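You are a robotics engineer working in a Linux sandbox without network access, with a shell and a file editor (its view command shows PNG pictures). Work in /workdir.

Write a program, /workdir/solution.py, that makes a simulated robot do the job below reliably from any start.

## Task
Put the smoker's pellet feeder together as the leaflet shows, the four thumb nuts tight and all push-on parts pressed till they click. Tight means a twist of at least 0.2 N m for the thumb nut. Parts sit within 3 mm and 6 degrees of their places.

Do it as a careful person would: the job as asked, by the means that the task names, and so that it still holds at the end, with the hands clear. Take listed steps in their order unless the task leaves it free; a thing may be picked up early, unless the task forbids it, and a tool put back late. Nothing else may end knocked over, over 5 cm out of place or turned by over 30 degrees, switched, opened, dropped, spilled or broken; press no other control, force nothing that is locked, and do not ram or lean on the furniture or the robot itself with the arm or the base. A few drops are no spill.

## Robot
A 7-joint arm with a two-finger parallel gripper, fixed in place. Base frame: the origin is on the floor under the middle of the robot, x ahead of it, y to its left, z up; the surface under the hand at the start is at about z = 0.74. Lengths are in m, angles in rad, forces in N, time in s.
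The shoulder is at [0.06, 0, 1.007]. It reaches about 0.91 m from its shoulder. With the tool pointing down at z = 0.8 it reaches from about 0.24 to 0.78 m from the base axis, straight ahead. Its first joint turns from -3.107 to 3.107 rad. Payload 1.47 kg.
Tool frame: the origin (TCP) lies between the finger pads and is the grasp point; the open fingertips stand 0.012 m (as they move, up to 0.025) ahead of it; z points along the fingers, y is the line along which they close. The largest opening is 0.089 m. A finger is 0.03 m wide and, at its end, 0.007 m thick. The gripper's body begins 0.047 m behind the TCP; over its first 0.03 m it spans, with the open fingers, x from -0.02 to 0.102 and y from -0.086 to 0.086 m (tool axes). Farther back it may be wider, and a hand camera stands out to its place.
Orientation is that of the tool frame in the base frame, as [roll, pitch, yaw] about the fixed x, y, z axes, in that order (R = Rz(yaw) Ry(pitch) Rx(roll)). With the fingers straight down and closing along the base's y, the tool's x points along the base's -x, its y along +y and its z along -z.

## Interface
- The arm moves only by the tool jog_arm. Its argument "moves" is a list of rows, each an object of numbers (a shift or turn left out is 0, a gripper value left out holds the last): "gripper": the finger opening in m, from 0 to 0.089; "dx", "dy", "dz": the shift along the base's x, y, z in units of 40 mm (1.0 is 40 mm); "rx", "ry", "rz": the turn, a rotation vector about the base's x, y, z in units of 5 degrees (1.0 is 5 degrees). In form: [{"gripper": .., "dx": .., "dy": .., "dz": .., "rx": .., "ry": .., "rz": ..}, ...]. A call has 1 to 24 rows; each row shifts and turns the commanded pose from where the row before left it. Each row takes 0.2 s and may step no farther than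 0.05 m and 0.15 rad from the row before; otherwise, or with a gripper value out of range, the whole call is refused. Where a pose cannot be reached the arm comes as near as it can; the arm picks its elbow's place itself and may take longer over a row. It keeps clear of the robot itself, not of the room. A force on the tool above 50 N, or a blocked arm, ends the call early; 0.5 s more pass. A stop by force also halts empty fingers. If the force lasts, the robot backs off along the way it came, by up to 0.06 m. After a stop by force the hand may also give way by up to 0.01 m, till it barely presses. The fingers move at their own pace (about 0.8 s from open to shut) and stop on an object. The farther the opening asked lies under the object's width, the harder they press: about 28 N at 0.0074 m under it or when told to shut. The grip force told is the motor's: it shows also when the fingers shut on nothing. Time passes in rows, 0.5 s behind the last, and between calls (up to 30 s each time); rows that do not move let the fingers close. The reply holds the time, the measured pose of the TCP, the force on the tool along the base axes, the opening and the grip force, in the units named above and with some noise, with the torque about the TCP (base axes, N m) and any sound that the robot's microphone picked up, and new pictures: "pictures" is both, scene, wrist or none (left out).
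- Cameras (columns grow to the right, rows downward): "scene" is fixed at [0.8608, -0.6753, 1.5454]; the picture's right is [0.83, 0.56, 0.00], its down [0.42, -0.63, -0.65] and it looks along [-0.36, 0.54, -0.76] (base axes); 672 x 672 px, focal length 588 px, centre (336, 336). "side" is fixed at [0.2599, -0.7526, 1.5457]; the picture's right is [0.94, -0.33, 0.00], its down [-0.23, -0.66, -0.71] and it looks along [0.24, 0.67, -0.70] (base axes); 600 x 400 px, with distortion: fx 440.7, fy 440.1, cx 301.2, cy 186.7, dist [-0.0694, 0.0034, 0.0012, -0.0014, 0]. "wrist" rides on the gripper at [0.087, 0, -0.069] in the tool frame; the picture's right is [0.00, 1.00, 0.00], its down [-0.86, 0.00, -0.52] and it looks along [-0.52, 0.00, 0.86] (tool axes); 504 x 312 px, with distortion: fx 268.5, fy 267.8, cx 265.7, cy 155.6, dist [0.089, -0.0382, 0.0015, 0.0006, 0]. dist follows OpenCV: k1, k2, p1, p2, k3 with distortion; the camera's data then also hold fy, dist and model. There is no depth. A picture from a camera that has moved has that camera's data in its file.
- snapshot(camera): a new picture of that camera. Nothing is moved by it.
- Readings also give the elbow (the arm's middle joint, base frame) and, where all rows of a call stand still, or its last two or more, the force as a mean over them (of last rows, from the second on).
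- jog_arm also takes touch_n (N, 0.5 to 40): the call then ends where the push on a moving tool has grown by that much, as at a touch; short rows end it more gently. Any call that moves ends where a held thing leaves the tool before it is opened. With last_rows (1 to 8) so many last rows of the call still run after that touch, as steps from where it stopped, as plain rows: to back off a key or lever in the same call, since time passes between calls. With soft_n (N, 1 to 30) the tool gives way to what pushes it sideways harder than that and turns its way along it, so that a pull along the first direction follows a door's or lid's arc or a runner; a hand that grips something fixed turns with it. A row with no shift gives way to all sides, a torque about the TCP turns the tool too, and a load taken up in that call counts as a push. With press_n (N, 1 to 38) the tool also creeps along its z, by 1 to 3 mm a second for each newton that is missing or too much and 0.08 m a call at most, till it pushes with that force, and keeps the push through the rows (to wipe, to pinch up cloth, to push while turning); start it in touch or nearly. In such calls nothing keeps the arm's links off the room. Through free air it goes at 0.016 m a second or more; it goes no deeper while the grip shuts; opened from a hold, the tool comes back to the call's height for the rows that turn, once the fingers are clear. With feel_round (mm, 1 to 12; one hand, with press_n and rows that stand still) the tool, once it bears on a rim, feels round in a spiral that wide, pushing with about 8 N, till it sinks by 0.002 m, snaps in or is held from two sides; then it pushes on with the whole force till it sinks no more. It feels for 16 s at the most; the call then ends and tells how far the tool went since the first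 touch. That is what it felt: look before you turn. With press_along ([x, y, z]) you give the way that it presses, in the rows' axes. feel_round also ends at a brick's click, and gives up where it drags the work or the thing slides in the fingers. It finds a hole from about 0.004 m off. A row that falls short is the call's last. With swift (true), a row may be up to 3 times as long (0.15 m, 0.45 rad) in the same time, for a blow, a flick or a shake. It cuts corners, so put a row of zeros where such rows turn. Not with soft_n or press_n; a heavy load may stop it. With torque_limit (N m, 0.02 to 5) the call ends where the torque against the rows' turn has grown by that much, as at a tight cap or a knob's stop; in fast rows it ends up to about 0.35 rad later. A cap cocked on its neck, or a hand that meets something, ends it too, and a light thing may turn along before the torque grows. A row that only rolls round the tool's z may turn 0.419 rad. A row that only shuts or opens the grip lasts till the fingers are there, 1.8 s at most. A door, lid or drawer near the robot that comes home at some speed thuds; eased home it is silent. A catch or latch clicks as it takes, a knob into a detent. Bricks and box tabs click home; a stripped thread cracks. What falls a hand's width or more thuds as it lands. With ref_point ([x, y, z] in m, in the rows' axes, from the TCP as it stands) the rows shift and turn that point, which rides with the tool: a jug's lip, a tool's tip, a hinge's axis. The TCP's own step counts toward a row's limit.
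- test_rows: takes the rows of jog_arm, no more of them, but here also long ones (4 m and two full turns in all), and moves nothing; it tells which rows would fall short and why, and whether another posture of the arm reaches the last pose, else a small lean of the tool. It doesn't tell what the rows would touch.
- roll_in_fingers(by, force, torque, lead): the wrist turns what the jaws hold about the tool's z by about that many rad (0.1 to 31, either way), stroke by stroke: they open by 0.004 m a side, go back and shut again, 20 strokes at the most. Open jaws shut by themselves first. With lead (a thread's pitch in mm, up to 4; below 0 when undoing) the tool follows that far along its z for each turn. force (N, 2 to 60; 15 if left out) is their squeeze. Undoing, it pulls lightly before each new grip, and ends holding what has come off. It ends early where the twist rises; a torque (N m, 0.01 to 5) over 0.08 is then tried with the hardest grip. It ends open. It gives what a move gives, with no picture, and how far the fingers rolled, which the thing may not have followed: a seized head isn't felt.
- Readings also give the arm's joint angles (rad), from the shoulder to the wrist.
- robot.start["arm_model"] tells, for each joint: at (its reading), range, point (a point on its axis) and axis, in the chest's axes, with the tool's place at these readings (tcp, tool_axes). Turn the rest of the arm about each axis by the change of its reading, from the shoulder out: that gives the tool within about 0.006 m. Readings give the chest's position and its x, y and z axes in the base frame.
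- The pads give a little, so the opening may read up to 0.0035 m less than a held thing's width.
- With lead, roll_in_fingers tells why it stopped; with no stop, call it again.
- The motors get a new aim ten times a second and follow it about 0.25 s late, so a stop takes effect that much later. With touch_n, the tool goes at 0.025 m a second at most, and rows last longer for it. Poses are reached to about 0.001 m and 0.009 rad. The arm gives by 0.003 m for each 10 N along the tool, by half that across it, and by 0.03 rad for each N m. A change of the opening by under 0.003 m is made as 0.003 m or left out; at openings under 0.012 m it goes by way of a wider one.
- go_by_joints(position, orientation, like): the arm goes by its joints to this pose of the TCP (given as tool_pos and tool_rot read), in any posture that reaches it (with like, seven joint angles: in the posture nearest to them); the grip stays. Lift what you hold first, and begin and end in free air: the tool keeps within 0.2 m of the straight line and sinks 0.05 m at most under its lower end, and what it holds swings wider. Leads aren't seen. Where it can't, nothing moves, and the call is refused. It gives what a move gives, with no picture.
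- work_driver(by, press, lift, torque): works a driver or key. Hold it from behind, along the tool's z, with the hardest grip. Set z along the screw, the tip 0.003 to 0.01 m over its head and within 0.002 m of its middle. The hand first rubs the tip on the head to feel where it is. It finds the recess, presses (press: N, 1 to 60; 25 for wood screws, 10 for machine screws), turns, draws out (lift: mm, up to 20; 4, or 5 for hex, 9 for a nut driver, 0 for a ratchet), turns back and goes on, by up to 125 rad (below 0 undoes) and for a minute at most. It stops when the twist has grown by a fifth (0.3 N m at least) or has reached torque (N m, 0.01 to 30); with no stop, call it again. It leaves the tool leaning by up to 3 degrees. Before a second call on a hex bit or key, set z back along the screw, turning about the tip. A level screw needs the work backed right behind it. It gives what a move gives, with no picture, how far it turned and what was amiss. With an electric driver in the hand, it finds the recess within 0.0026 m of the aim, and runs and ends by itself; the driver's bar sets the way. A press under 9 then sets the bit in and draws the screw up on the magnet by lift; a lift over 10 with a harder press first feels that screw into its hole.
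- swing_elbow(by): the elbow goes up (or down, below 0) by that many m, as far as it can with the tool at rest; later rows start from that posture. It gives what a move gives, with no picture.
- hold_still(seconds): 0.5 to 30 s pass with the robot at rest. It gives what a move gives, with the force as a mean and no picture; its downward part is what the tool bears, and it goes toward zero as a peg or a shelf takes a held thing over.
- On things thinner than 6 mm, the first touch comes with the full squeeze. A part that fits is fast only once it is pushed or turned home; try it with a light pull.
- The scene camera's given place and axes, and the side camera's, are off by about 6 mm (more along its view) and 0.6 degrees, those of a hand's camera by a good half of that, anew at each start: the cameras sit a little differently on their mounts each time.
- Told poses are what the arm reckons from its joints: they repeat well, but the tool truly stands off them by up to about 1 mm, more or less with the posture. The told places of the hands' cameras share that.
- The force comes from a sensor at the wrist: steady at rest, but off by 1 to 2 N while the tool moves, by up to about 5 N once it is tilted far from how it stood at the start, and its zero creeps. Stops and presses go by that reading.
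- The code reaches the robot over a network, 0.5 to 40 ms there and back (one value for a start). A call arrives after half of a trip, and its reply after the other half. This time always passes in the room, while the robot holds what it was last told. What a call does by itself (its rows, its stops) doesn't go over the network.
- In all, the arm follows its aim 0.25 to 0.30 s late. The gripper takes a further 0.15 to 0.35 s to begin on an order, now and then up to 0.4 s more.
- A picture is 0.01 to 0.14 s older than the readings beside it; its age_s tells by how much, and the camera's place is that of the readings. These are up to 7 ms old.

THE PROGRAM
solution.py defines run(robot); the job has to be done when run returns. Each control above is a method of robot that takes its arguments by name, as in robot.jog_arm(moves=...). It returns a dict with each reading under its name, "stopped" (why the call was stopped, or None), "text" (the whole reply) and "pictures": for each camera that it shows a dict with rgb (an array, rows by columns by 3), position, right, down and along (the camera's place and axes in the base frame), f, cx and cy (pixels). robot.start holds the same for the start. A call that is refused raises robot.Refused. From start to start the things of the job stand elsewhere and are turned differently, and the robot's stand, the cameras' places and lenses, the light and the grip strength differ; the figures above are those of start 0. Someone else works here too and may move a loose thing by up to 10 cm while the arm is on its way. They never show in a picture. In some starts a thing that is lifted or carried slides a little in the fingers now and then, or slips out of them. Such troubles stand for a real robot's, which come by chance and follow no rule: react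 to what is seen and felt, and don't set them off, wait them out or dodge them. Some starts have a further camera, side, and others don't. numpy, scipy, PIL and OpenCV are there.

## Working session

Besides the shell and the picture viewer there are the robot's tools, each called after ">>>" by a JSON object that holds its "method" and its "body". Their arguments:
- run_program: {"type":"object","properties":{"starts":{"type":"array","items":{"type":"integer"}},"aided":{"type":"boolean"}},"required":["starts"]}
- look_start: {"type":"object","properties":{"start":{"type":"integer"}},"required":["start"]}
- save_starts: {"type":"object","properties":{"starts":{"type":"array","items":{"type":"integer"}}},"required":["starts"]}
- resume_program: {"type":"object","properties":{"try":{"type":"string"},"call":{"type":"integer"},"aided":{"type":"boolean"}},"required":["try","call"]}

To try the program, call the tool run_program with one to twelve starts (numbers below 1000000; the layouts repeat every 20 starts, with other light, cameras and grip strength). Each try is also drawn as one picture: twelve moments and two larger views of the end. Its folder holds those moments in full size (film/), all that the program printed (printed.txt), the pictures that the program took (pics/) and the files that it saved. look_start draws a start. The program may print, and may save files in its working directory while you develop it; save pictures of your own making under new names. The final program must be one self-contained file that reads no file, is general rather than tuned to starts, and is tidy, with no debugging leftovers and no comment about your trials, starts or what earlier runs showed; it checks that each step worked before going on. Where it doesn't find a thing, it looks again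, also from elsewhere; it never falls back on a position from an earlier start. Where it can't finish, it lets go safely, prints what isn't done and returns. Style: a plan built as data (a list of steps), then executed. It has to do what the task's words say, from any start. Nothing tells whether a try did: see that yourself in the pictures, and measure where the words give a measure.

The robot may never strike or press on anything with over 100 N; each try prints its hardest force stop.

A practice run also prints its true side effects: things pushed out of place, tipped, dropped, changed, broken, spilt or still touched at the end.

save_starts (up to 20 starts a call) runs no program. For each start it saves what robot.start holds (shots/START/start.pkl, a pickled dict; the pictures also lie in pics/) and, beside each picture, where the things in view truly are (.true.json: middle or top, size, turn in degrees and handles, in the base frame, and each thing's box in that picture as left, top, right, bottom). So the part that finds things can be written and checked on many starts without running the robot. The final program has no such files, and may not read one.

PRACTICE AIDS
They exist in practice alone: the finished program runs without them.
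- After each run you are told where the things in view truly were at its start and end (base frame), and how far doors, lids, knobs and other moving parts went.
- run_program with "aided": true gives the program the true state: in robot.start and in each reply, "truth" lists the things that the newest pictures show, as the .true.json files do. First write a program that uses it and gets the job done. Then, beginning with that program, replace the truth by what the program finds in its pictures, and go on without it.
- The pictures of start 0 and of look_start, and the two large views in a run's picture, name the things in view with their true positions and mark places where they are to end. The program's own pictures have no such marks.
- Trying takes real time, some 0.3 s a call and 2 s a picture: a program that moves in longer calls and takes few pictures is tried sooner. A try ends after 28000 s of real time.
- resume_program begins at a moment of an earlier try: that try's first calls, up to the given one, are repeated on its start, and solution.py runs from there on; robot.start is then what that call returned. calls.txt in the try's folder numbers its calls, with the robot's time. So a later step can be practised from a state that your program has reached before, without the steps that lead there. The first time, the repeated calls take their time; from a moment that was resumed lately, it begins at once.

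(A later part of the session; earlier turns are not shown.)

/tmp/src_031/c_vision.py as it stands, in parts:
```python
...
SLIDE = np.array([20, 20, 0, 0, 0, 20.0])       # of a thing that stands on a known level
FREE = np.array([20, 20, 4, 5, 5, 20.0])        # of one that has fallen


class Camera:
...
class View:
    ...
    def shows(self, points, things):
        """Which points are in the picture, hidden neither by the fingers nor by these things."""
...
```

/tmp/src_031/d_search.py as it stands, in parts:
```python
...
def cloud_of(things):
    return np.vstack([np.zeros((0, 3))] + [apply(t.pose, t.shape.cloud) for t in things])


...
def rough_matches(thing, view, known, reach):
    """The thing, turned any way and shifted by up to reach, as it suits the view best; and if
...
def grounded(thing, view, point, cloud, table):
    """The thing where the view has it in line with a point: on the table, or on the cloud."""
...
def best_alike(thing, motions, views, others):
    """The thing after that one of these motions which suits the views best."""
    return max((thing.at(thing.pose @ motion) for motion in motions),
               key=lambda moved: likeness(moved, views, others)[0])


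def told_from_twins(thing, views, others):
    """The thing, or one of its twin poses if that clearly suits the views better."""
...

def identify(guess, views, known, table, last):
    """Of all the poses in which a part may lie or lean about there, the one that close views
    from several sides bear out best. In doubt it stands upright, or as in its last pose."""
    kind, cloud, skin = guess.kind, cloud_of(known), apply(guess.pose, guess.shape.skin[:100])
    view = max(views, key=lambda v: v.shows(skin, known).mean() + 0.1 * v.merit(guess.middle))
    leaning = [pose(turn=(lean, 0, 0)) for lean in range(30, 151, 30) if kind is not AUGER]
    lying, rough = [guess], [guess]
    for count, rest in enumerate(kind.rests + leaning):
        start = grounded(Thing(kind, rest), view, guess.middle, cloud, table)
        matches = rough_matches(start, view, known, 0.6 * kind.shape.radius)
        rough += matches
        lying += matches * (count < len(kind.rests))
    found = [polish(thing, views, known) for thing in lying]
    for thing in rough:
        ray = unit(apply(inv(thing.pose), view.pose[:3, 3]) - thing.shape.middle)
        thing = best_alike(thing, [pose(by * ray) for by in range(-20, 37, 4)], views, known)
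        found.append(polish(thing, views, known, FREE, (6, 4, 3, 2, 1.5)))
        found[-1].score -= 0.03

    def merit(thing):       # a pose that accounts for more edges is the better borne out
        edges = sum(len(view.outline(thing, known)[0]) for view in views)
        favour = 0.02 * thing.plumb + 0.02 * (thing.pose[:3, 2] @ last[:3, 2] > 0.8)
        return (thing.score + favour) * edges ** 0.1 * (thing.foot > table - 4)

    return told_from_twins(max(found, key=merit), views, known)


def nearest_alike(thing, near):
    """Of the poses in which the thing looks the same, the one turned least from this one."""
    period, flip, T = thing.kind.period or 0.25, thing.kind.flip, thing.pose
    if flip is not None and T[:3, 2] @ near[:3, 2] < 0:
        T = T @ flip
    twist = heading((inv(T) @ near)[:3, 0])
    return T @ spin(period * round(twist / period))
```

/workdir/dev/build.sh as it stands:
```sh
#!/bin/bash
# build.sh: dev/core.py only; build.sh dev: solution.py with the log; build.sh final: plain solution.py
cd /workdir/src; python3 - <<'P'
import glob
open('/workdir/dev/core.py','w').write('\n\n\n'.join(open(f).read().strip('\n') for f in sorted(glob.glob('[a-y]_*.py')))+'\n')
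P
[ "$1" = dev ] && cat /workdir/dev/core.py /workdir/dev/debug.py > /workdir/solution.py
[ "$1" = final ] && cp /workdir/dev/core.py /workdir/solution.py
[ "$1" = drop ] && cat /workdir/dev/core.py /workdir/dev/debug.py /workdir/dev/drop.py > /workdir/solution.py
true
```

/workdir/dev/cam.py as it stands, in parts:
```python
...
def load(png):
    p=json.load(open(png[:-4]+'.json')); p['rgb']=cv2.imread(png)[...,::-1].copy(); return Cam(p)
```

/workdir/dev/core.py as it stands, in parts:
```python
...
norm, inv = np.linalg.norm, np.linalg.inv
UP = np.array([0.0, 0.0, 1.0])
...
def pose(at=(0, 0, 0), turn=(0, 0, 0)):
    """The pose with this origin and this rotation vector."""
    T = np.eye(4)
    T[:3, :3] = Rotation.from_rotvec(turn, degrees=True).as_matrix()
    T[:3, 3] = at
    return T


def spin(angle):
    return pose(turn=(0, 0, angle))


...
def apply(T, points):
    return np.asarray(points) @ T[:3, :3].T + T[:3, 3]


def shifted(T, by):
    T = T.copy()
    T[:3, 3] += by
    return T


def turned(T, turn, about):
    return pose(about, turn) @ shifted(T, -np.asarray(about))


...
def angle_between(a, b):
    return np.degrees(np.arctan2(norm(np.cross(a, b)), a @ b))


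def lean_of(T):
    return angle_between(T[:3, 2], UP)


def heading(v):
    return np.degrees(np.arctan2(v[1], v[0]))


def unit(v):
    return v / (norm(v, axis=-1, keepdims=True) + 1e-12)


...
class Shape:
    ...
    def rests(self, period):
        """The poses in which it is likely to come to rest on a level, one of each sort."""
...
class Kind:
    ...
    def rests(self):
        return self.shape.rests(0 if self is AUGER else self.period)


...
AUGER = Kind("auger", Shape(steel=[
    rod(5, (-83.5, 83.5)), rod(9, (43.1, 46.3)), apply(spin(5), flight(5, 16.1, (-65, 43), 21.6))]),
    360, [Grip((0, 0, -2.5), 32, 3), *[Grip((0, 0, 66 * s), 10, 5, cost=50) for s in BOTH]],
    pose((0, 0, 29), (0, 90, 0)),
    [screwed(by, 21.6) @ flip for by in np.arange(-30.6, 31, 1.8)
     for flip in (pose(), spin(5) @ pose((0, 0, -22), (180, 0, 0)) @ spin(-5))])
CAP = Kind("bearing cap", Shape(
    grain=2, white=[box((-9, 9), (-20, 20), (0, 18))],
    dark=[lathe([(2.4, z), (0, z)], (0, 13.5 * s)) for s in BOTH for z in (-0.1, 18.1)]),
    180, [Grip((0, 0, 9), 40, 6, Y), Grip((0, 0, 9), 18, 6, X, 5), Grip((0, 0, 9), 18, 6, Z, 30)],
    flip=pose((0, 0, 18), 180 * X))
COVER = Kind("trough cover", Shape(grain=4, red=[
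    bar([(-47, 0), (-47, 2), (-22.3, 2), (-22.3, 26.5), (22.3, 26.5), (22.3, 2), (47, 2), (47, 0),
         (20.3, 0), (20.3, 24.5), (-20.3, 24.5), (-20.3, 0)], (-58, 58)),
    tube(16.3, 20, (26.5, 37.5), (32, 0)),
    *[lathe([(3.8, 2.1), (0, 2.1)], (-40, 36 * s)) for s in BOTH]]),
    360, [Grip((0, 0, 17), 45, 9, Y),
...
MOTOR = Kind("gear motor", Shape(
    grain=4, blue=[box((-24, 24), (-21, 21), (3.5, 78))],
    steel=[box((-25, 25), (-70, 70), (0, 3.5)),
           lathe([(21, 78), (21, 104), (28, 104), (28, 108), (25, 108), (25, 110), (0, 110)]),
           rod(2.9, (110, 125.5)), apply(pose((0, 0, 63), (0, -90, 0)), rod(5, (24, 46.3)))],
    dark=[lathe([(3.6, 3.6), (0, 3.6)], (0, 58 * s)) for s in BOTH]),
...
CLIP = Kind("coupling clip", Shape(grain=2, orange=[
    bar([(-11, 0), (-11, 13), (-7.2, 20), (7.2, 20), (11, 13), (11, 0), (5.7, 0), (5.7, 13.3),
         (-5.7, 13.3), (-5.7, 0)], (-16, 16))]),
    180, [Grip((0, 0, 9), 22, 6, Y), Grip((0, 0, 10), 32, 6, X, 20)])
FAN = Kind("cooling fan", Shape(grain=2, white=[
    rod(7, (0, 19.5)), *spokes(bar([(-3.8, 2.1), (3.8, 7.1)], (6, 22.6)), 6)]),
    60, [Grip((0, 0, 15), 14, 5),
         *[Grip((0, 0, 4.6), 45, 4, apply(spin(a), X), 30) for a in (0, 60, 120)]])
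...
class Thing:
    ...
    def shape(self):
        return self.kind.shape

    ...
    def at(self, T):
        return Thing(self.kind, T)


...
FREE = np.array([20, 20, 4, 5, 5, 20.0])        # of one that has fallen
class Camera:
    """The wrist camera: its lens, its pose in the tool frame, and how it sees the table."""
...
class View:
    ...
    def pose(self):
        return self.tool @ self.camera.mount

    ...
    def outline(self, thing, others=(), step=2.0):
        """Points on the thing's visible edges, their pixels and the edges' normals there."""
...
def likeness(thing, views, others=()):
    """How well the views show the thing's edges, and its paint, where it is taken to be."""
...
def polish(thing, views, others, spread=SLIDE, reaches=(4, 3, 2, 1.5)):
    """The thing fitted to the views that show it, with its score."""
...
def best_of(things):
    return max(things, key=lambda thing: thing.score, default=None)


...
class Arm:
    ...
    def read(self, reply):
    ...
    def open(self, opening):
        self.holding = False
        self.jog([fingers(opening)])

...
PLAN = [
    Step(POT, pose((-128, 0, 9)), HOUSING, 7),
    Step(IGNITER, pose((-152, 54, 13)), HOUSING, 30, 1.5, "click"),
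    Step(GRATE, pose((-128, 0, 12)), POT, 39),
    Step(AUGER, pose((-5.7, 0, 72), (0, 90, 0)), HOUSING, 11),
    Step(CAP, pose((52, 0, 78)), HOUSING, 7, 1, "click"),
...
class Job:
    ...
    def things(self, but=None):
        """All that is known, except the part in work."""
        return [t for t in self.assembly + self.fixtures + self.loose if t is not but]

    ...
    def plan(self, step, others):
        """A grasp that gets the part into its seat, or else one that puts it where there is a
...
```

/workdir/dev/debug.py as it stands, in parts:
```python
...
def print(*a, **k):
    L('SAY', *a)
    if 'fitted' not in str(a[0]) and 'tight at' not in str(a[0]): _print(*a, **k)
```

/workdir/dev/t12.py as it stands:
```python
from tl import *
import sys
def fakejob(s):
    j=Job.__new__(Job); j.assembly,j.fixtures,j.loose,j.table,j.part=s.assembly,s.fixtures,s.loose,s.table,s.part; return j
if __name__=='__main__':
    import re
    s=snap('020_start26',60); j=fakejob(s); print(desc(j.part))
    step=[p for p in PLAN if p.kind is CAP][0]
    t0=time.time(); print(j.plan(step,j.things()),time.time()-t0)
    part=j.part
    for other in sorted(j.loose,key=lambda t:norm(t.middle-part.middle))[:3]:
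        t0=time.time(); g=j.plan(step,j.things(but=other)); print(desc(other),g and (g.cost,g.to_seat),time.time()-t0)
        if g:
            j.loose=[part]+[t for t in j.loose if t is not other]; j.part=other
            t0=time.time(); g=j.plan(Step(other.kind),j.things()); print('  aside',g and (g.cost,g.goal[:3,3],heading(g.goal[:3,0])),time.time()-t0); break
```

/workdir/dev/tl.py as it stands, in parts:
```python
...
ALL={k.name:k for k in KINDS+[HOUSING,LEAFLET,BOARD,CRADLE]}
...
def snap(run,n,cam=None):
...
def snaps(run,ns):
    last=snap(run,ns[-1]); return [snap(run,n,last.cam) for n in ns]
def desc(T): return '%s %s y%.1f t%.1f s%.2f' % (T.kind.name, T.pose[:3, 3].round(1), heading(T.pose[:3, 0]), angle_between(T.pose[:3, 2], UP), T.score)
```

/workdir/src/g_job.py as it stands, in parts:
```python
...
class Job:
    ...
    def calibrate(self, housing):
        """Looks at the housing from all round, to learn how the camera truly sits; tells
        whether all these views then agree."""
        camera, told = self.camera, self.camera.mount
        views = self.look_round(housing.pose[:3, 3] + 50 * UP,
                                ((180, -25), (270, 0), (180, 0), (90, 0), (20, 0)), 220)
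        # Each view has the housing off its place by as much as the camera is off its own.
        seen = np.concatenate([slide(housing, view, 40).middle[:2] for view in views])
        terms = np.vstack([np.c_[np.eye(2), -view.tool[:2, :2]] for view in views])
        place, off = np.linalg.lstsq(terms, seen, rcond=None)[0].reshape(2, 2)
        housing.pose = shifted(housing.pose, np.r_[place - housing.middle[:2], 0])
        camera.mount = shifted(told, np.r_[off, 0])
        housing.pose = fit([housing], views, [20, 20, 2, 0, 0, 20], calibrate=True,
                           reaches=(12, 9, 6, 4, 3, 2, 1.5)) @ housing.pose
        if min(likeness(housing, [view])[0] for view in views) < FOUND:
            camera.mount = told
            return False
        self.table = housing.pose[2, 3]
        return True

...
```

View /tmp/a.png

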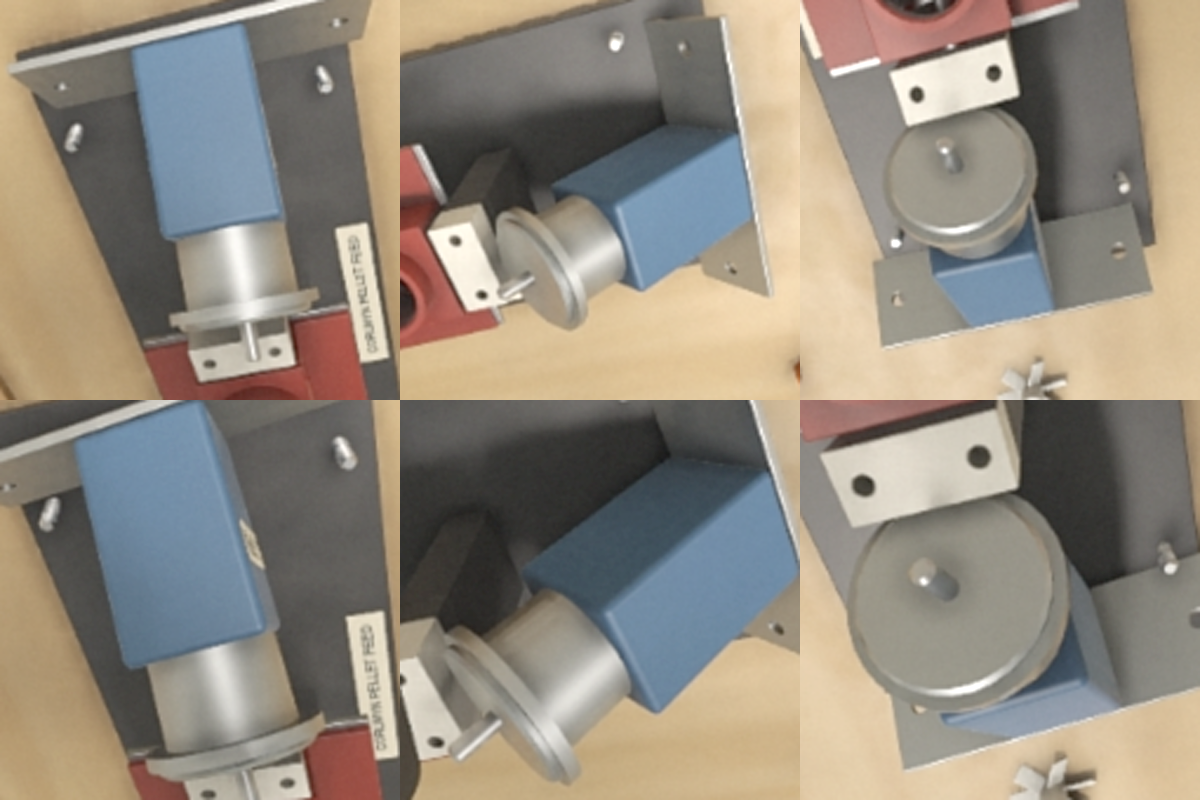

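```bash
cd /workdir && cat > dev/t44.py <<'E'
from tl import *
R='031_start104'
def rock(thing,V,known,by,piv,reaches):
    n=0
    while True:
        pts=apply(thing.pose,thing.shape.points); low=pts[pts[:,2]<pts[:,2].min()+3].mean(0)
        pivots={'m':[thing.middle],'f':[low],'mf':[thing.middle,low]}[piv]
        h=heading(thing.pose[:3,2])
        c=best_of(polish(thing.at(turned(thing.pose,by*apply(spin(h+a),X),p)),V,known,FREE,reaches) for a in range(0,360,90) for p in pivots); n+=1
        if c.score<thing.score+0.02: return thing,n
        thing=c
for ns,T in (((104,105,106),((563,-167.8,763.9),-90.9)),((115,116,117),((578.5,-167.3,763.9),-83.6))):
    S=snaps(R,ns); V=[s.view for s in S]; known=S[0].things
    P=MOTOR.rests[1].copy(); P[:3,3]=0; P=spin(T[1]-heading(P[:3,0]))@P; P[:3,3]=T[0]
    t=polish(Thing(MOTOR,P),V,known); print(desc(t))
    for by in (10,15,20):
      for piv in ('m','f'):
        for reaches in ((6,4,3,2,1.5),(12,9,6,4,3,2,1.5)):
            t0=time.time(); r,n=rock(t,V,known,by,piv,reaches); print(' ',by,piv,reaches[0],desc(r),n,'%.0fs'%(time.time()-t0),flush=True)
E
dev/r t44.py
```

```text
gear motor [ 563.  -167.8  763.9] y-90.9 t69.9 s0.52
  10 m 6 gear motor [ 563.  -167.8  763.9] y-90.9 t69.9 s0.52 1 1s
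  10 m 12 gear motor [ 561.8 -159.3  767.8] y-90.5 t48.1 s0.74 3 6s
  10 f 6 gear motor [ 563.  -167.8  763.9] y-90.9 t69.9 s0.52 1 1s
  10 f 12 gear motor [ 561.8 -159.2  767.8] y-90.5 t48.0 s0.74 3 6s
  15 m 6 gear motor [ 561.8 -159.4  767.5] y-89.5 t49.0 s0.72 4 6s
  15 m 12 gear motor [ 561.8 -159.3  767.8] y-90.2 t48.1 s0.74 2 4s
  15 f 6 gear motor [ 563.  -167.8  763.9] y-90.9 t69.9 s0.52 1 1s
  15 f 12 gear motor [ 560.4 -161.2  763.6] y-90.5 t48.1 s0.64 2 4s
  20 m 6 gear motor [ 560.2 -161.8  763.3] y-89.7 t49.9 s0.60 2 3s
  20 m 12 gear motor [ 561.8 -159.3  767.9] y-90.2 t48.1 s0.74 2 4s
  20 f 6 gear motor [ 563.  -167.8  763.9] y-90.9 t69.9 s0.52 1 1s
  20 f 12 gear motor [ 563.  -167.8  763.9] y-90.9 t69.9 s0.52 1 2s
gear motor [ 578.5 -167.3  763.9] y-83.6 t69.9 s0.47
  10 m 6 gear motor [ 578.5 -167.3  763.9] y-83.6 t69.9 s0.47 1 1s
  10 m 12 gear motor [ 577.5 -158.3  767.5] y-83.2 t46.8 s0.74 3 7s
  10 f 6 gear motor [ 578.5 -167.3  763.9] y-83.6 t69.9 s0.47 1 1s
  10 f 12 gear motor [ 578.5 -167.3  763.9] y-83.6 t69.9 s0.47 1 2s
  15 m 6 gear motor [ 578.5 -167.3  763.9] y-83.6 t69.9 s0.47 1 1s
  15 m 12 gear motor [ 577.5 -158.3  767.5] y-83.2 t46.8 s0.74 3 8s
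  15 f 6 gear motor [ 578.5 -167.3  763.9] y-83.6 t69.9 s0.47 1 2s
  15 f 12 gear motor [ 578.5 -167.3  763.9] y-83.6 t69.9 s0.47 1 2s
  20 m 6 gear motor [ 578.5 -167.3  763.9] y-83.6 t69.9 s0.47 1 2s
  20 m 12 gear motor [ 577.5 -158.4  767.5] y-83.1 t46.9 s0.73 2 4s
  20 f 6 gear motor [ 578.5 -167.3  763.9] y-83.6 t69.9 s0.47 1 2s
  20 f 12 gear motor [ 578.5 -167.3  763.9] y-83.6 t69.9 s0.47 1 2s
```

```bash
cd /workdir && cat > dev/t45.py <<'E'
from tl import *
import sys
k=int(sys.argv[1])
for i,f in enumerate(sorted(glob.glob('/tmp/id/???.pkl'))):
    if i%2!=k: continue
    d=pickle.load(open(f,'rb'))
    cam=Camera.__new__(Camera); vars(cam).update(d['cam'])
    S=[snap(d['R'],n,cam) for n in d['ns']]; V=[s.view for s in S]; known=S[0].things; kind=ALL[d['name']]; table=S[0].table
    tr=[x for s in S for x in (s.d['truth'] or []) if x['name']==kind.name]
    def merit(t): return (t.score+0.02*t.plumb)*sum(len(v.outline(t,known)[0]) for v in V)**.1*(t.foot>table-4)
    a=Thing(kind,d['res']); e,p=likeness(a,V,known); a.score=e**.65*p**.35
    free=all(abs(lean_of(T)-lean_of(a.pose))>0.01 for T in kind.rests+[kind.stand]); a.score-=0.03*free
    b=a
    for _ in range(4):
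        c=[]
        for ang in range(0,360,90):
            t=polish(b.at(turned(b.pose,15*apply(spin(heading(b.pose[:3,2])+ang),X),b.middle)),V,known,FREE,(12,9,6,4,3,2,1.5)); t.score-=0.03; c.append(t)
        c=max(c,key=merit)
        if merit(c)<1.03*merit(b): break
        b=c
    if b is not a:
        near=sorted(tr,key=lambda x:norm(np.array(x['centre'])*1e3-a.middle))[:1]
        print(i,d['R'],kind.name,'lean %.0f s%.2f -> lean %.0f s%.2f moved %.0f'%(lean_of(a.pose),a.score,lean_of(b.pose),b.score,norm(a.middle-b.middle)),[('tilt',x['tilt'],'d %.0f -> %.0f'%(norm(np.array(x['centre'])*1e3-a.middle),norm(np.array(x['centre'])*1e3-b.middle))) for x in near],flush=True)
E
(dev/r t45.py 0 > /tmp/o0 &  dev/r t45.py 1 > /tmp/o1; wait); cat /tmp/o0 /tmp/o1 | sort -n; cat dev/mkresume.py
```

```text
137 022_start48 igniter lean 89 s0.64 -> lean 89 s0.66 moved 0 [('tilt', 90, 'd 146 -> 146')]
141 022_start48 trough cover lean 36 s0.48 -> lean 41 s0.64 moved 3 [('tilt', 40, 'd 8 -> 5')]
142 022_start48 trough cover lean 37 s0.55 -> lean 41 s0.63 moved 2 [('tilt', 40, 'd 7 -> 5')]
143 022_start48 trough cover lean 36 s0.54 -> lean 41 s0.62 moved 3 [('tilt', 40, 'd 4 -> 5')]
144 022_start48 trough cover lean 34 s0.53 -> lean 41 s0.64 moved 3 [('tilt', 40, 'd 4 -> 5')]
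149 022_start48 trough cover lean 36 s0.49 -> lean 41 s0.62 moved 4 [('tilt', 40, 'd 3 -> 6')]
151 022_start49 burn grate lean 112 s0.54 -> lean 102 s0.64 moved 2 [('tilt', 102, 'd 18 -> 19')]
152 022_start49 burn grate lean 99 s0.58 -> lean 102 s0.63 moved 2 [('tilt', 102, 'd 18 -> 19')]
153 022_start49 burn grate lean 106 s0.61 -> lean 102 s0.65 moved 3 [('tilt', 102, 'd 21 -> 19')]
# mkresume RUN LOOK : solution.py that goes on from the state at that look, for the part in work only
import sys,pickle,base64,subprocess,zlib
run,n=sys.argv[1],int(sys.argv[2]); d=pickle.load(open(f'/workdir/runs/{run}/v{n:03d}.pkl','rb')); d.pop('rgb'); d.pop('truth')
subprocess.run(['/workdir/dev/build.sh','dev'])
open('/workdir/solution.py','a').write(f'''
import base64,zlib
def run(robot):
    d=_pk.loads(zlib.decompress(base64.b64decode({base64.b64encode(zlib.compress(pickle.dumps(d)))!r})))
    K={{k.name:k for k in globals().values() if isinstance(k,Kind)}}; mk=lambda t: Thing(K[t[0]],*t[1:])
    j=Job.__new__(Job); j.arm=Arm(robot); j.camera=Camera.__new__(Camera); vars(j.camera).update(d['camera']); j.table=d['table']; j.grasp=j.part=None
    j.assembly,j.fixtures,j.loose=([mk(t) for t in d[k]] for k in ('assembly','fixtures','loose')); p=mk(d['part']); j.loose.insert(0,p)
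    steps=[s for s in PLAN if s.kind is p.kind]; step=steps[sum(t.kind is p.kind for t in j.assembly)]
    try: j.do(step)
    except Trouble as t: print('GAVE UP',t)
    j.withdraw()
''')
```

```bash
cd /workdir && python3 - <<'E'
p='src/d_search.py'; s=open(p).read()
old=s[s.index("def identify("):s.index("def nearest_alike(")]
new='''def identify(guess, views, known, table, last):
    """Of all the poses in which a part may lie or lean about there, the one that close views
    from several sides bear out best. In doubt it stands upright, or as in its last pose."""
    def set_free(thing, reaches):
        thing = polish(thing, views, known, FREE, reaches)
        thing.score -= 0.03
        return thing

    def merit(thing):       # a pose that accounts for more edges is the better borne out
        edges = sum(len(view.outline(thing, known)[0]) for view in views)
        favour = 0.02 * thing.plumb + 0.02 * (thing.pose[:3, 2] @ last[:3, 2] > 0.8)
        return (thing.score + favour) * edges ** 0.1 * (thing.foot > table - 4)

    kind, cloud, skin = guess.kind, cloud_of(known), apply(guess.pose, guess.shape.skin[:100])
    view = max(views, key=lambda v: v.shows(skin, known).mean() + 0.1 * v.merit(guess.middle))
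    leaning = [pose(turn=(lean, 0, 0)) for lean in range(30, 151, 30) if kind is not AUGER]
    lying, rough = [guess], [guess]
    for count, rest in enumerate(kind.rests + leaning):
        start = grounded(Thing(kind, rest), view, guess.middle, cloud, table)
        matches = rough_matches(start, view, known, 0.6 * kind.shape.radius)
        rough += matches
        lying += matches * (count < len(kind.rests))
    found = [polish(thing, views, known) for thing in lying]
    for thing in rough:
        ray = unit(apply(inv(thing.pose), view.pose[:3, 3]) - thing.shape.middle)
        thing = best_alike(thing, [pose(by * ray) for by in range(-20, 37, 4)], views, known)
        found.append(set_free(thing, (6, 4, 3, 2, 1.5)))

    best = max(found, key=merit)
    for _ in range(4):      # it may lean at an angle between those that were tried
        turns = (apply(spin(heading(best.pose[:3, 2]) + k), 15 * X) for k in range(0, 360, 90))
        rocked = max((set_free(best.at(turned(best.pose, turn, best.middle)), FROM_AFAR)
                      for turn in turns), key=merit)
        if merit(rocked) <= 1.03 * merit(best):
            break
        best = rocked
    return told_from_twins(best, views, known)


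'''
s=s.replace(old,new); open(p,'w').write(s)
p='src/c_vision.py'; s=open(p).read()
s=s.replace("# of one that has fallen\n","# of one that has fallen\nFROM_AFAR = (12, 9, 6, 4, 3, 2, 1.5)    # pixels within which edges are sought, round by round\n"); open(p,'w').write(s)
p='src/g_job.py'; s=open(p).read()
s=s.replace('''calibrate=True,
                           reaches=(12, 9, 6, 4, 3, 2, 1.5)) @ housing.pose''','''reaches=FROM_AFAR,
                           calibrate=True) @ housing.pose''').replace("reaches=(12, 9, 6, 4, 3, 2, 1.5))","reaches=FROM_AFAR)"); open(p,'w').write(s)
E
grep -n FROM_AFAR src/*.py; grep -n -B3 -A5 "STEP gear motor" runs/031_start104/log.txt | cut -c1-140; sed -n 324,331p runs/031_start104/calls.txt | cut -c1-120
```

```text
src/c_vision.py:8:FROM_AFAR = (12, 9, 6, 4, 3, 2, 1.5)    # pixels within which edges are sought, round by round
src/d_search.py:183:        rocked = max((set_free(best.at(turned(best.pose, turn, best.middle)), FROM_AFAR)
src/g_job.py:149:        housing.pose = fit([housing], views, [20, 20, 2, 0, 0, 20], reaches=FROM_AFAR,
src/g_job.py:179:            holder = polish(guess, views, self.things(), reaches=FROM_AFAR)
513- seen thumb nut [605.9  58.2 810.4] y59.9 t0.0 s0.76
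514- confirmed thumb nut [605.9  58.2 810.4] y59.9 t0.0 s0.81
515-SAY thumb nut: fitted
516:STEP gear motor cpu 203 t 708.0
517-   #326 710.9 [ 532.     2.5 1014.2] y180.7 l31.1 F [0.2, -0.3, 0.0] Mz 0.01 w88.3 g0 j0.4,-0.4,-0.4  
518-  look 81 call 327
519-   #328 714.0 [ 683.1 -246.2  957.7] y165.6 l0.0 F [0.1, -0.5, 0.0] Mz 0.0 w69.4 g0 j-0.1,0.8,-0.6  
520-  look 82 call 329
521- seen gear motor [ 682.8 -247.6  740.4] y-82.6 t0.0 s0.81
324 708.0 s jog_arm
325 708.1 s snapshot
326 710.9 s jog_arm
327 710.9 s snapshot
328 714.0 s jog_arm
329 714.0 s snapshot
330 716.9 s jog_arm
331 716.9 s snapshot
```

```bash
cd /workdir && python3 dev/mkresume.py 031_start104 81 && awk 'length>100' dev/core.py
```

```text
(no output)
```

>>> {"method": "resume_program", "body": {"try": "031_start104", "call": 324}}

```text
start 104: the program ran to its end; ended at 963 s after 85 calls; force stops 0; side effects: none; picture: runs/032_start104/film.png
truly, at the start (base frame, m): fire pot middle [0.497, 0.262, 0.761], turned -130.0 degrees; burn grate middle [0.433, 0.371, 0.769], turned -115.0 degrees; auger middle [0.758, 0.05, 0.769], turned -88.0 degrees; trough cover middle [0.778, 0.263, 0.759], turned -98.0 degrees; feed throat middle [0.594, 0.419, 0.766], turned -68.0 degrees; finger guard middle [0.63, 0.323, 0.757], turned -105.0 degrees; gear motor middle [0.682, -0.239, 0.803], turned -82.0 degrees; igniter middle [0.613, -0.384, 0.779], turned -88.0 degrees; bearing cap middle [0.716, -0.108, 0.749], turned -88.0 degrees; coupling clip middle [0.402, -0.2, 0.75], turned -59.0 degrees; cooling fan middle [0.555, -0.253, 0.75], turned -113.0 degrees; fan cowl middle [0.721, -0.387, 0.756], turned -118.0 degrees; thumb nut middle [0.487, -0.357, 0.771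], turned -88.0 degrees; thumb nut middle [0.489, -0.417, 0.771], turned -88.0 degrees; thumb nut middle [0.547, -0.355, 0.771], turned -88.0 degrees; thumb nut middle [0.549, -0.415, 0.771], turned -88.0 degrees
truly, at the end (base frame, m): fire pot middle [0.571, 0.128, 0.77], turned -103.0 degrees; burn grate middle [0.572, 0.128, 0.781], turned -135.0 degrees; auger middle [0.57, 0.005, 0.812], turned -90.0 degrees; trough cover middle [0.57, 0.018, 0.827], turned -90.0 degrees; feed throat middle [0.594, 0.419, 0.766], turned -68.0 degrees; finger guard middle [0.63, 0.323, 0.757], turned -105.0 degrees; gear motor middle [0.571, -0.119, 0.812], turned -90.0 degrees; igniter middle [0.624, 0.152, 0.78], turned -38.0 degrees; bearing cap middle [0.57, -0.052, 0.827], turned -90.0 degrees; coupling clip middle [0.402, -0.2, 0.75], turned -59.0 degrees; cooling fan middle [0.521, -0.303, 0.75], turned -105.0 degrees; fan cowl middle [0.721, -0.387, 0.756], turned -118.0 degrees; thumb nut middle [0.487, -0.357, 0.771], turned -88.0 degrees; thumb nut middle [0.534, 0.058, 0.83], turned -58.0 degrees; thumb nut middle [0.547, -0.355, 0.771], turned -88.0 degrees; thumb nut middle [0.606, 0.058, 0.83], turned -57.0 degrees
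trouble at call 14 it slipped out of the fingers
```

```bash
cd /workdir; grep -v "^   #" runs/032_start104/log.txt | grep -v "^  look" | cut -c1-170 | head -40; cat > dev/t46.py <<'E'
from tl import *
import os
R='032_start104'; n=1
while os.path.exists(f'../runs/{R}/v{n:03d}.pkl'):
    s=snap(R,n); f=[t for t in s.loose if t.kind is FAN]
    if f:
        a=f[0]; b=a.at(shifted(a.pose,(521-555,-303+253,0)))
        print(n,desc(a)[12:36],*['%.2f'%polish(t,[s.view],[]).score if s.view.shows(apply(t.pose,t.shape.skin[:50]),[]).mean()>.8 else ' -  ' for t in (a,b)])
    n+=1
E
dev/r t46.py
```

```text
STEP gear motor cpu 2 t 708.0
 seen gear motor [ 683.4 -247.5  740.4] y-82.6 t0.0 s0.80
 seen gear motor [ 683.  -247.2  740.4] y-82.7 t0.0 s0.76
 approach gear motor [ 683.  -247.2  740.4] y-82.7 t0.0 s0.76 cost 3.6 True
   feel [ -0.   0. -35.] 5
   shut
 took gear motor [ 683.1 -247.2  740.1] y-82.5 t0.0 s0.76 hold [ -0.03  -0.12 117.06]
   feel [ 0.  0. 30.] 13
TROUBLE it slipped out of the fingers
 search
 IDENT gear motor [ 576.2 -188.9  765.4] y-82.6 t88.4 s0.78 => gear motor [ 577.1 -188.8  765.4] y-82.7 t88.4 s0.69 foot 740 cpu 32
 SEARCH -> gear motor [ 577.1 -188.8  765.4] y-82.7 t88.4 s0.69
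 seen gear motor [ 577.3 -189.4  765.4] y-82.6 t88.4 s0.68
 seen gear motor [ 577.6 -189.1  765.4] y-82.5 t88.4 s0.69
 approach gear motor [ 577.6 -189.1  765.4] y-82.5 t88.4 s0.69 cost 86.6 False
   feel [ -2.96  19.93 -28.62] 5
   shut
 took gear motor [ 577.6 -189.1  765. ] y-94.4 t88.5 s0.69 hold [41.65  0.22 52.91]
 PUT DOWN [332.04 290.82 741.09] 1.5780843227024404
   feel [ 0.  0. 30.] 13
   feel [   0.     -0.   -118.75] 5
   feel [ -0.  -0. -30.] 4
   open 52
 search
 IDENT gear motor [332.  290.1 740.4] y-120.1 t0.0 s0.74 => gear motor [332.4 290.4 740.4] y-120.1 t0.0 s0.77 foot 740 cpu 34
 SEARCH -> gear motor [332.4 290.4 740.4] y-120.1 t0.0 s0.77
 seen gear motor [332.3 290.6 740.4] y-120.2 t0.0 s0.77
 seen gear motor [332.1 290.5 740.4] y-120.2 t0.0 s0.76
 approach gear motor [332.1 290.5 740.4] y-120.2 t0.0 s0.77 cost 5.2 True
   feel [ -0.   0. -35.] 5
   shut
 took gear motor [332.2 290.5 740.1] y-120.3 t0.0 s0.77 hold [  0.14  -0.15 117.5 ]
   feel [ 0.  0. 30.] 13
 seat [ 569.36 -127.49  749.4 ] housing [570.66   0.5  740.4 ] -90.58
 seat [ 569.45 -127.38  749.4 ] housing [570.8    0.61 740.4 ] -90.61
 gap 20.1 off [-0.03  0.51]
   feel [ -0.35   0.09 -24.21] 3
 gap -0.1 off [ 0.5  -0.03]
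   feel [-0.58  0.14 -5.5 ] 5
   open 65
1 [ 554.9 -252.1  740.4] y 0.72  -  
2 [ 554.9 -252.1  740.4] y 0.71 0.07
3 [ 554.9 -252.1  740.4] y 0.65  -  
4 [ 554.9 -252.1  740.4] y 0.26  -  
5 [ 554.9 -252.1  740.4] y 0.15 0.68
6 [ 554.9 -252.1  740.4] y 0.16 0.70
7 [ 554.9 -252.1  740.4] y 0.16 0.71
8 [ 520.2 -302.5  740.4] y 0.77  -  
9 [ 520.2 -302.5  740.4] y 0.76 0.07
10 [ 520.2 -302.5  740.4] y 0.66 0.10
11 [ 520.2 -302.5  740.4] y  -    -  
12 [ 520.2 -302.5  740.4] y  -    -  
13 [ 520.2 -302.5  740.4] y  -    -  
14 [ 520.2 -302.5  740.4] y  -   0.28
15 [ 520.2 -302.5  740.4] y 0.68  -  
16 [ 520.2 -302.5  740.4] y  -    -  
17 [ 520.2 -302.5  740.4] y  -    -  
18 [ 520.2 -302.5  740.4] y  -    -  
19 [ 520.2 -302.5  740.4] y  -    -  
20 [ 520.2 -302.5  740.4] y  -    -  
21 [ 520.2 -302.5  740.4] y  -    -  
22 [ 520.2 -302.5  740.4] y  -    -  
23 [ 520.2 -302.5  740.4] y  -    -  
24 [ 520.2 -302.5  740.4] y 0.74 0.10
25 [ 520.2 -302.5  740.4] y 0.74 0.10
26 [ 520.2 -302.5  740.4] y 0.75 0.09
```

```bash
cd /workdir && dev/build.sh && cat > dev/t47.py <<'E'
from t12 import *
R='031_start104'
ns,g=[((88,89,90),((563.5,-174.7,765.4),89,0)),((115,116,117),((579.2,-166.5,763.9),-83.6,1))][int(sys.argv[1])]
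S=snaps(R,ns); V=[s.view for s in S]; j=fakejob(S[0])
P=MOTOR.rests[g[2]].copy(); P[:3,3]=0; P=spin(g[1]-heading(P[:3,0]))@P; P[:3,3]=g[0]
guess=polish(Thing(MOTOR,P),V,j.things()); t0=time.time()
r=identify(guess,V,j.things(),j.table,pose()); print(desc(guess),'=>',desc(r),'%.0fs'%(time.time()-t0))
j.part=r; step=[p for p in PLAN if p.kind is MOTOR][0]; t0=time.time(); g=j.plan(step,j.things())
print(g and (g.cost,g.width,g.to_seat,lean_of(g.goal),g.goal[:3,3],g.hold[:3,3],angle_between((r.pose@inv(g.hold))[:3,2],-UP)),'%.0fs'%(time.time()-t0))
E
(dev/r t47.py 0 > /tmp/o0 2>&1 &  dev/r t47.py 1 > /tmp/o1 2>&1; wait); cat /tmp/o0 /tmp/o1
```

```text
gear motor [ 562.  -174.5  765.4] y88.1 t88.4 s0.47 => gear motor [ 561.7 -174.5  765.4] y87.8 t88.4 s0.47 39s
(np.float64(236.83058769779655), 43, False, np.float64(88.42191567729755), array([403.82, 307.8 , 765.39]), array([61.98,  0.  , 15.27]), np.float64(7.032744449593642e-15)) 3s
gear motor [ 578.5 -167.3  763.9] y-83.5 t69.9 s0.47 => gear motor [ 577.5 -158.3  767.5] y-83.1 t46.9 s0.71 53s
(np.float64(64.93065732983439), 43, False, np.float64(1.8595298712103354), array([334.26, 307.6 , 741.43]), array([45.23,  0.2 , 55.96]), np.float64(1.0430207597233561e-14)) 5s
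```

```bash
cd /workdir && python3 - <<'E'
p='src/d_search.py'; s=open(p).read()
old='''    leaning = [pose(turn=(lean, 0, 0)) for lean in range(30, 151, 30) if kind is not AUGER]
'''
new='''    leans = [lean * X for lean in range(30, 151, 30)] + [45 * Y, -45 * Y] * (kind.period >= 180)
    leaning = [pose(turn=lean) for lean in leans if kind is not AUGER]
'''
assert old in s
open(p,'w').write(s.replace(old,new))
E
dev/build.sh; (dev/r t47.py 0 > /tmp/o0 2>&1 &  dev/r t47.py 1 > /tmp/o1 2>&1; wait); cat /tmp/o0 /tmp/o1 | cut -c1-200
cat > dev/t48.py <<'E'
from tl import *
import sys
k=int(sys.argv[1]); n=0
for i,f in enumerate(sorted(glob.glob('/tmp/id/???.pkl'))):
    d=pickle.load(open(f,'rb')); kind=ALL[d['name']]
    if kind not in (CAP,CLIP,COVER): continue
    n+=1
    if n%4!=k: continue
    cam=Camera.__new__(Camera); vars(cam).update(d['cam'])
    S=[snap(d['R'],n,cam) for n in d['ns']]; V=[s.view for s in S]; known=S[0].things
    tr=[x for s in S for x in (s.d['truth'] or []) if x['name']==kind.name]
    a=Thing(kind,d['res']); t0=time.time(); b=identify(a,V,known,S[0].table,pose())
    near=sorted(tr,key=lambda x:norm(np.array(x['centre'])*1e3-a.middle))[:1]
    print(i,kind.name,'lean %.0f -> %.0f s%.2f moved %.0f'%(lean_of(a.pose),lean_of(b.pose),b.score,norm(a.middle-b.middle)),[('tilt',x['tilt'],'d %.0f'%(norm(np.array(x['centre'])*1e3-b.middle))) for x in near],'%.0fs'%(time.time()-t0),flush=True)
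E
(T=300 dev/r t48.py 0 > /tmp/o0 &  T=300 dev/r t48.py 1 > /tmp/o1; wait); cat /tmp/o0 /tmp/o1 | sort -n
```

```text
gear motor [ 562.  -174.5  765.4] y88.1 t88.4 s0.47 => gear motor [ 561.8 -159.1  767.6] y-90.6 t47.5 s0.69 49s
(np.float64(66.5510638498528), 43, False, np.float64(2.546551803847646), array([335.01, 307.69, 741.64]), array([45.74,  0.11, 55.41]), np.float64(1.2268491223719928e-14)) 5s
gear motor [ 578.5 -167.3  763.9] y-83.5 t69.9 s0.47 => gear motor [ 577.5 -158.3  767.5] y-83.2 t46.8 s0.71 61s
(np.float64(64.9317202432528), 43, False, np.float64(1.8204356444800953), array([334.22, 307.64, 741.37]), array([45.21,  0.16, 55.99]), np.float64(1.221723128825814e-14)) 5s
2 bearing cap lean 0 -> 0 s0.79 moved 0 [('tilt', 180, 'd 0')] 13s
5 bearing cap lean 0 -> 0 s0.84 moved 0 [('tilt', 180, 'd 1')] 19s
6 bearing cap lean 0 -> 0 s0.84 moved 0 [('tilt', 180, 'd 0')] 20s
9 bearing cap lean 0 -> 0 s0.85 moved 0 [('tilt', 180, 'd 1')] 20s
10 bearing cap lean 95 -> 95 s0.55 moved 0 [('tilt', 180, 'd 109')] 21s
21 trough cover lean 5 -> 5 s0.81 moved 0 [('tilt', 6, 'd 6')] 32s
22 trough cover lean 0 -> 0 s0.80 moved 0 [('tilt', 0, 'd 6')] 28s
29 coupling clip lean 119 -> 118 s0.72 moved 0 [('tilt', 122, 'd 1')] 13s
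30 coupling clip lean 119 -> 118 s0.72 moved 0 [('tilt', 122, 'd 0')] 13s
33 coupling clip lean 118 -> 118 s0.72 moved 0 [('tilt', 122, 'd 0')] 13s
34 coupling clip lean 119 -> 118 s0.72 moved 0 [('tilt', 122, 'd 0')] 12s
53 coupling clip lean 118 -> 118 s0.72 moved 0 [('tilt', 122, 'd 0')] 20s
54 coupling clip lean 118 -> 118 s0.69 moved 0 [('tilt', 122, 'd 0')] 21s
57 coupling clip lean 118 -> 118 s0.69 moved 0 [('tilt', 122, 'd 0')] 21s
58 coupling clip lean 119 -> 118 s0.71 moved 0 [('tilt', 122, 'd 0')] 22s
61 coupling clip lean 118 -> 118 s0.71 moved 0 [('tilt', 122, 'd 0')] 20s
62 coupling clip lean 118 -> 118 s0.69 moved 0 [('tilt', 122, 'd 0')] 21s
65 coupling clip lean 121 -> 118 s0.70 moved 1 [('tilt', 122, 'd 0')] 20s
99 bearing cap lean 90 -> 90 s0.79 moved 0 [('tilt', 90, 'd 1')] 13s
102 bearing cap lean 0 -> 0 s0.77 moved 0 [('tilt', 0, 'd 1')] 12s
107 bearing cap lean 0 -> 0 s0.86 moved 0 [('tilt', 0, 'd 1')] 16s
120 trough cover lean 0 -> 0 s0.78 moved 0 [('tilt', 0, 'd 7')] 26s
124 coupling clip lean 180 -> 180 s0.77 moved 0 [('tilt', 180, 'd 2')] 9s
141 trough cover lean 36 -> 41 s0.64 moved 3 [('tilt', 40, 'd 5')] 30s
142 trough cover lean 37 -> 41 s0.63 moved 2 [('tilt', 40, 'd 5')] 32s
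145 trough cover lean 41 -> 41 s0.66 moved 0 [('tilt', 40, 'd 5')] 39s
146 trough cover lean 41 -> 41 s0.65 moved 0 [('tilt', 40, 'd 5')] 34s
```

```bash
cd /workdir && dev/build.sh final && rm -rf /tmp/src_033 && cp -r src /tmp/src_033 && wc -l solution.py && awk 'length>100' solution.py; python3 -m pyflakes solution.py 2>&1 | head; python3 -c "import solution; print(len(solution.PLAN))"; grep -n "open(\|pickle\|truth\|print(" solution.py | grep -v "arm.open\|def open"; grep -n "#" solution.py | grep -iv "\-\-\-\-" | cut -c1-130 | head -70; md5sum solution.py
```

```text
1798 solution.py
python3.13: No module named pyflakes
16
633:def footprint(thing):
639:    cells = footprint(a), footprint(b)
652:    girth = np.sqrt(len(footprint(sample)) * CELL ** 2 / np.pi)
1677:        print(f"{step.kind.name}: tight at {twist:.2f} N m")
1794:            print(f"{to_do.pop(0).kind.name}: fitted")
1796:        print(f"{to_do[0].kind.name}: {trouble}")
1797:        print("not done:", ", ".join(step.kind.name for step in to_do))
74:# A solid is a stack of rings of points: an array of rings by points by 3.
174:# Mean and spread of a paint's brightness, redness and yellowness, as logarithms of their
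175:# ratios to those of the table.
195:    at: tuple               # a point between the pads
197:    depth: float            # how far the fingertips reach past that point
198:    across: np.ndarray = None   # direction of the width; None where the part is round
206:    period: float = 360     # it looks alike after this turn about its z; 0 if it is round
208:    stand: np.ndarray = field(default_factory=pose)     # its pose over the table as laid out
209:    twins: tuple = ()       # motions after which it looks nearly the same
210:    flip: np.ndarray = None     # the motion that turns it over, if it then looks the same
305:    place: np.ndarray = None    # once it is fitted: where it belongs, in the housing's frame
360:DIRECTIONS = 8          # edge directions that are told apart
361:UNSEEN = 0.3            # what a point scores where the picture doesn't show it
362:# How far a pose may be off along and about x, y and z:
363:SLIDE = np.array([20, 20, 0, 0, 0, 20.0])       # of a thing that stands on a known level
364:FREE = np.array([20, 20, 4, 5, 5, 20.0])        # of one that has fallen
365:FROM_AFAR = (12, 9, 6, 4, 3, 2, 1.5)    # pixels within which edges are sought, round by round
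395:        self.changed = np.zeros(rgb.shape[:2], np.float32)     # 1 where it is known to differ
396:        self.carried = []       # what the hand holds; it hides things as the fingers do
537:        # Faces that look up count most, since the sides are tinted by the table and in shade.
539:        # Outer walls of steel don't count where they mirror the table.
625:CELL = 8        # of the grid in which footprints are compared
719:        for _ in range(3):      # a template holds only near the place that it was drawn for
782:    def merit(thing):       # a pose that accounts for more edges is the better borne out
804:    for _ in range(4):      # it may lean at an angle between those that were tried
826:REACH = 636             # greatest stretch that is planned with
829:# How much wider than a part the fingers open, and how far off their middle the pads take it:
907:    hold: np.ndarray        # the part's pose in the tool frame
910:    to_seat: bool = True    # else it only turns the part, on the table
925:        # A tilted pad reaches down with one corner, so that corner is moved toward the part.
1051:HOME = np.array([540.0, 0.0, 1100.0])       # high over everything
1052:AT_EASE = [0, 0.2, 0, 1.4, 0, 1.5, 0]       # joint angles, rad
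1085:        self.cramped = False    # whether a joint has come near its stop
1201:TABLE = 740.0           # about; it is measured at the housing
1202:FOUND = 0.5             # least score of a thing that counts as seen
1203:IN_PLACE = 0.38         # least likeness of the housing's edges where it is taken to be
1204:# Places on the table to look at, by distance and bearing from the shoulder:
1209:HOLDER = np.array([0, 60, 0])       # the igniter's place on the board
1210:PITCH = 1.0             # of the studs' thread
1211:TIGHT = 0.2             # N m
1212:ATTEMPTS = 10           # for each step
1218:    seat: np.ndarray = None     # its place in the housing's frame; None to set it aside
1219:    on: Kind = None             # the part that takes it
1220:    lead: float = 0.0           # how far above its seat it stands if it misses its hole
1221:    snug: float = 0.0           # how far above its seat it stands before it is pressed or screwed
1255:        self.assembly = []      # the housing, then the parts fitted so far
1256:        self.fixtures = []      # leaflet, board and cradle
1257:        self.loose = []         # parts that wait on the table
1258:        self.part = None        # the part in work, where it last rested
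1259:        self.grasp = None       # how the hand holds it
1341:        # Each view has the housing off its place by as much as the camera is off its own.
1629:            if step.kind.flip is not None:      # then it is taken to be upside down
1795:    except Exception as trouble:        # whatever it is, the hand still has to let go
d523dacc4d3c9d3f5d2805c8a81cc40e  solution.pygrep: warning: stray \ before -
grep: warning: stray \ before -
grep: warning: stray \ before -
```

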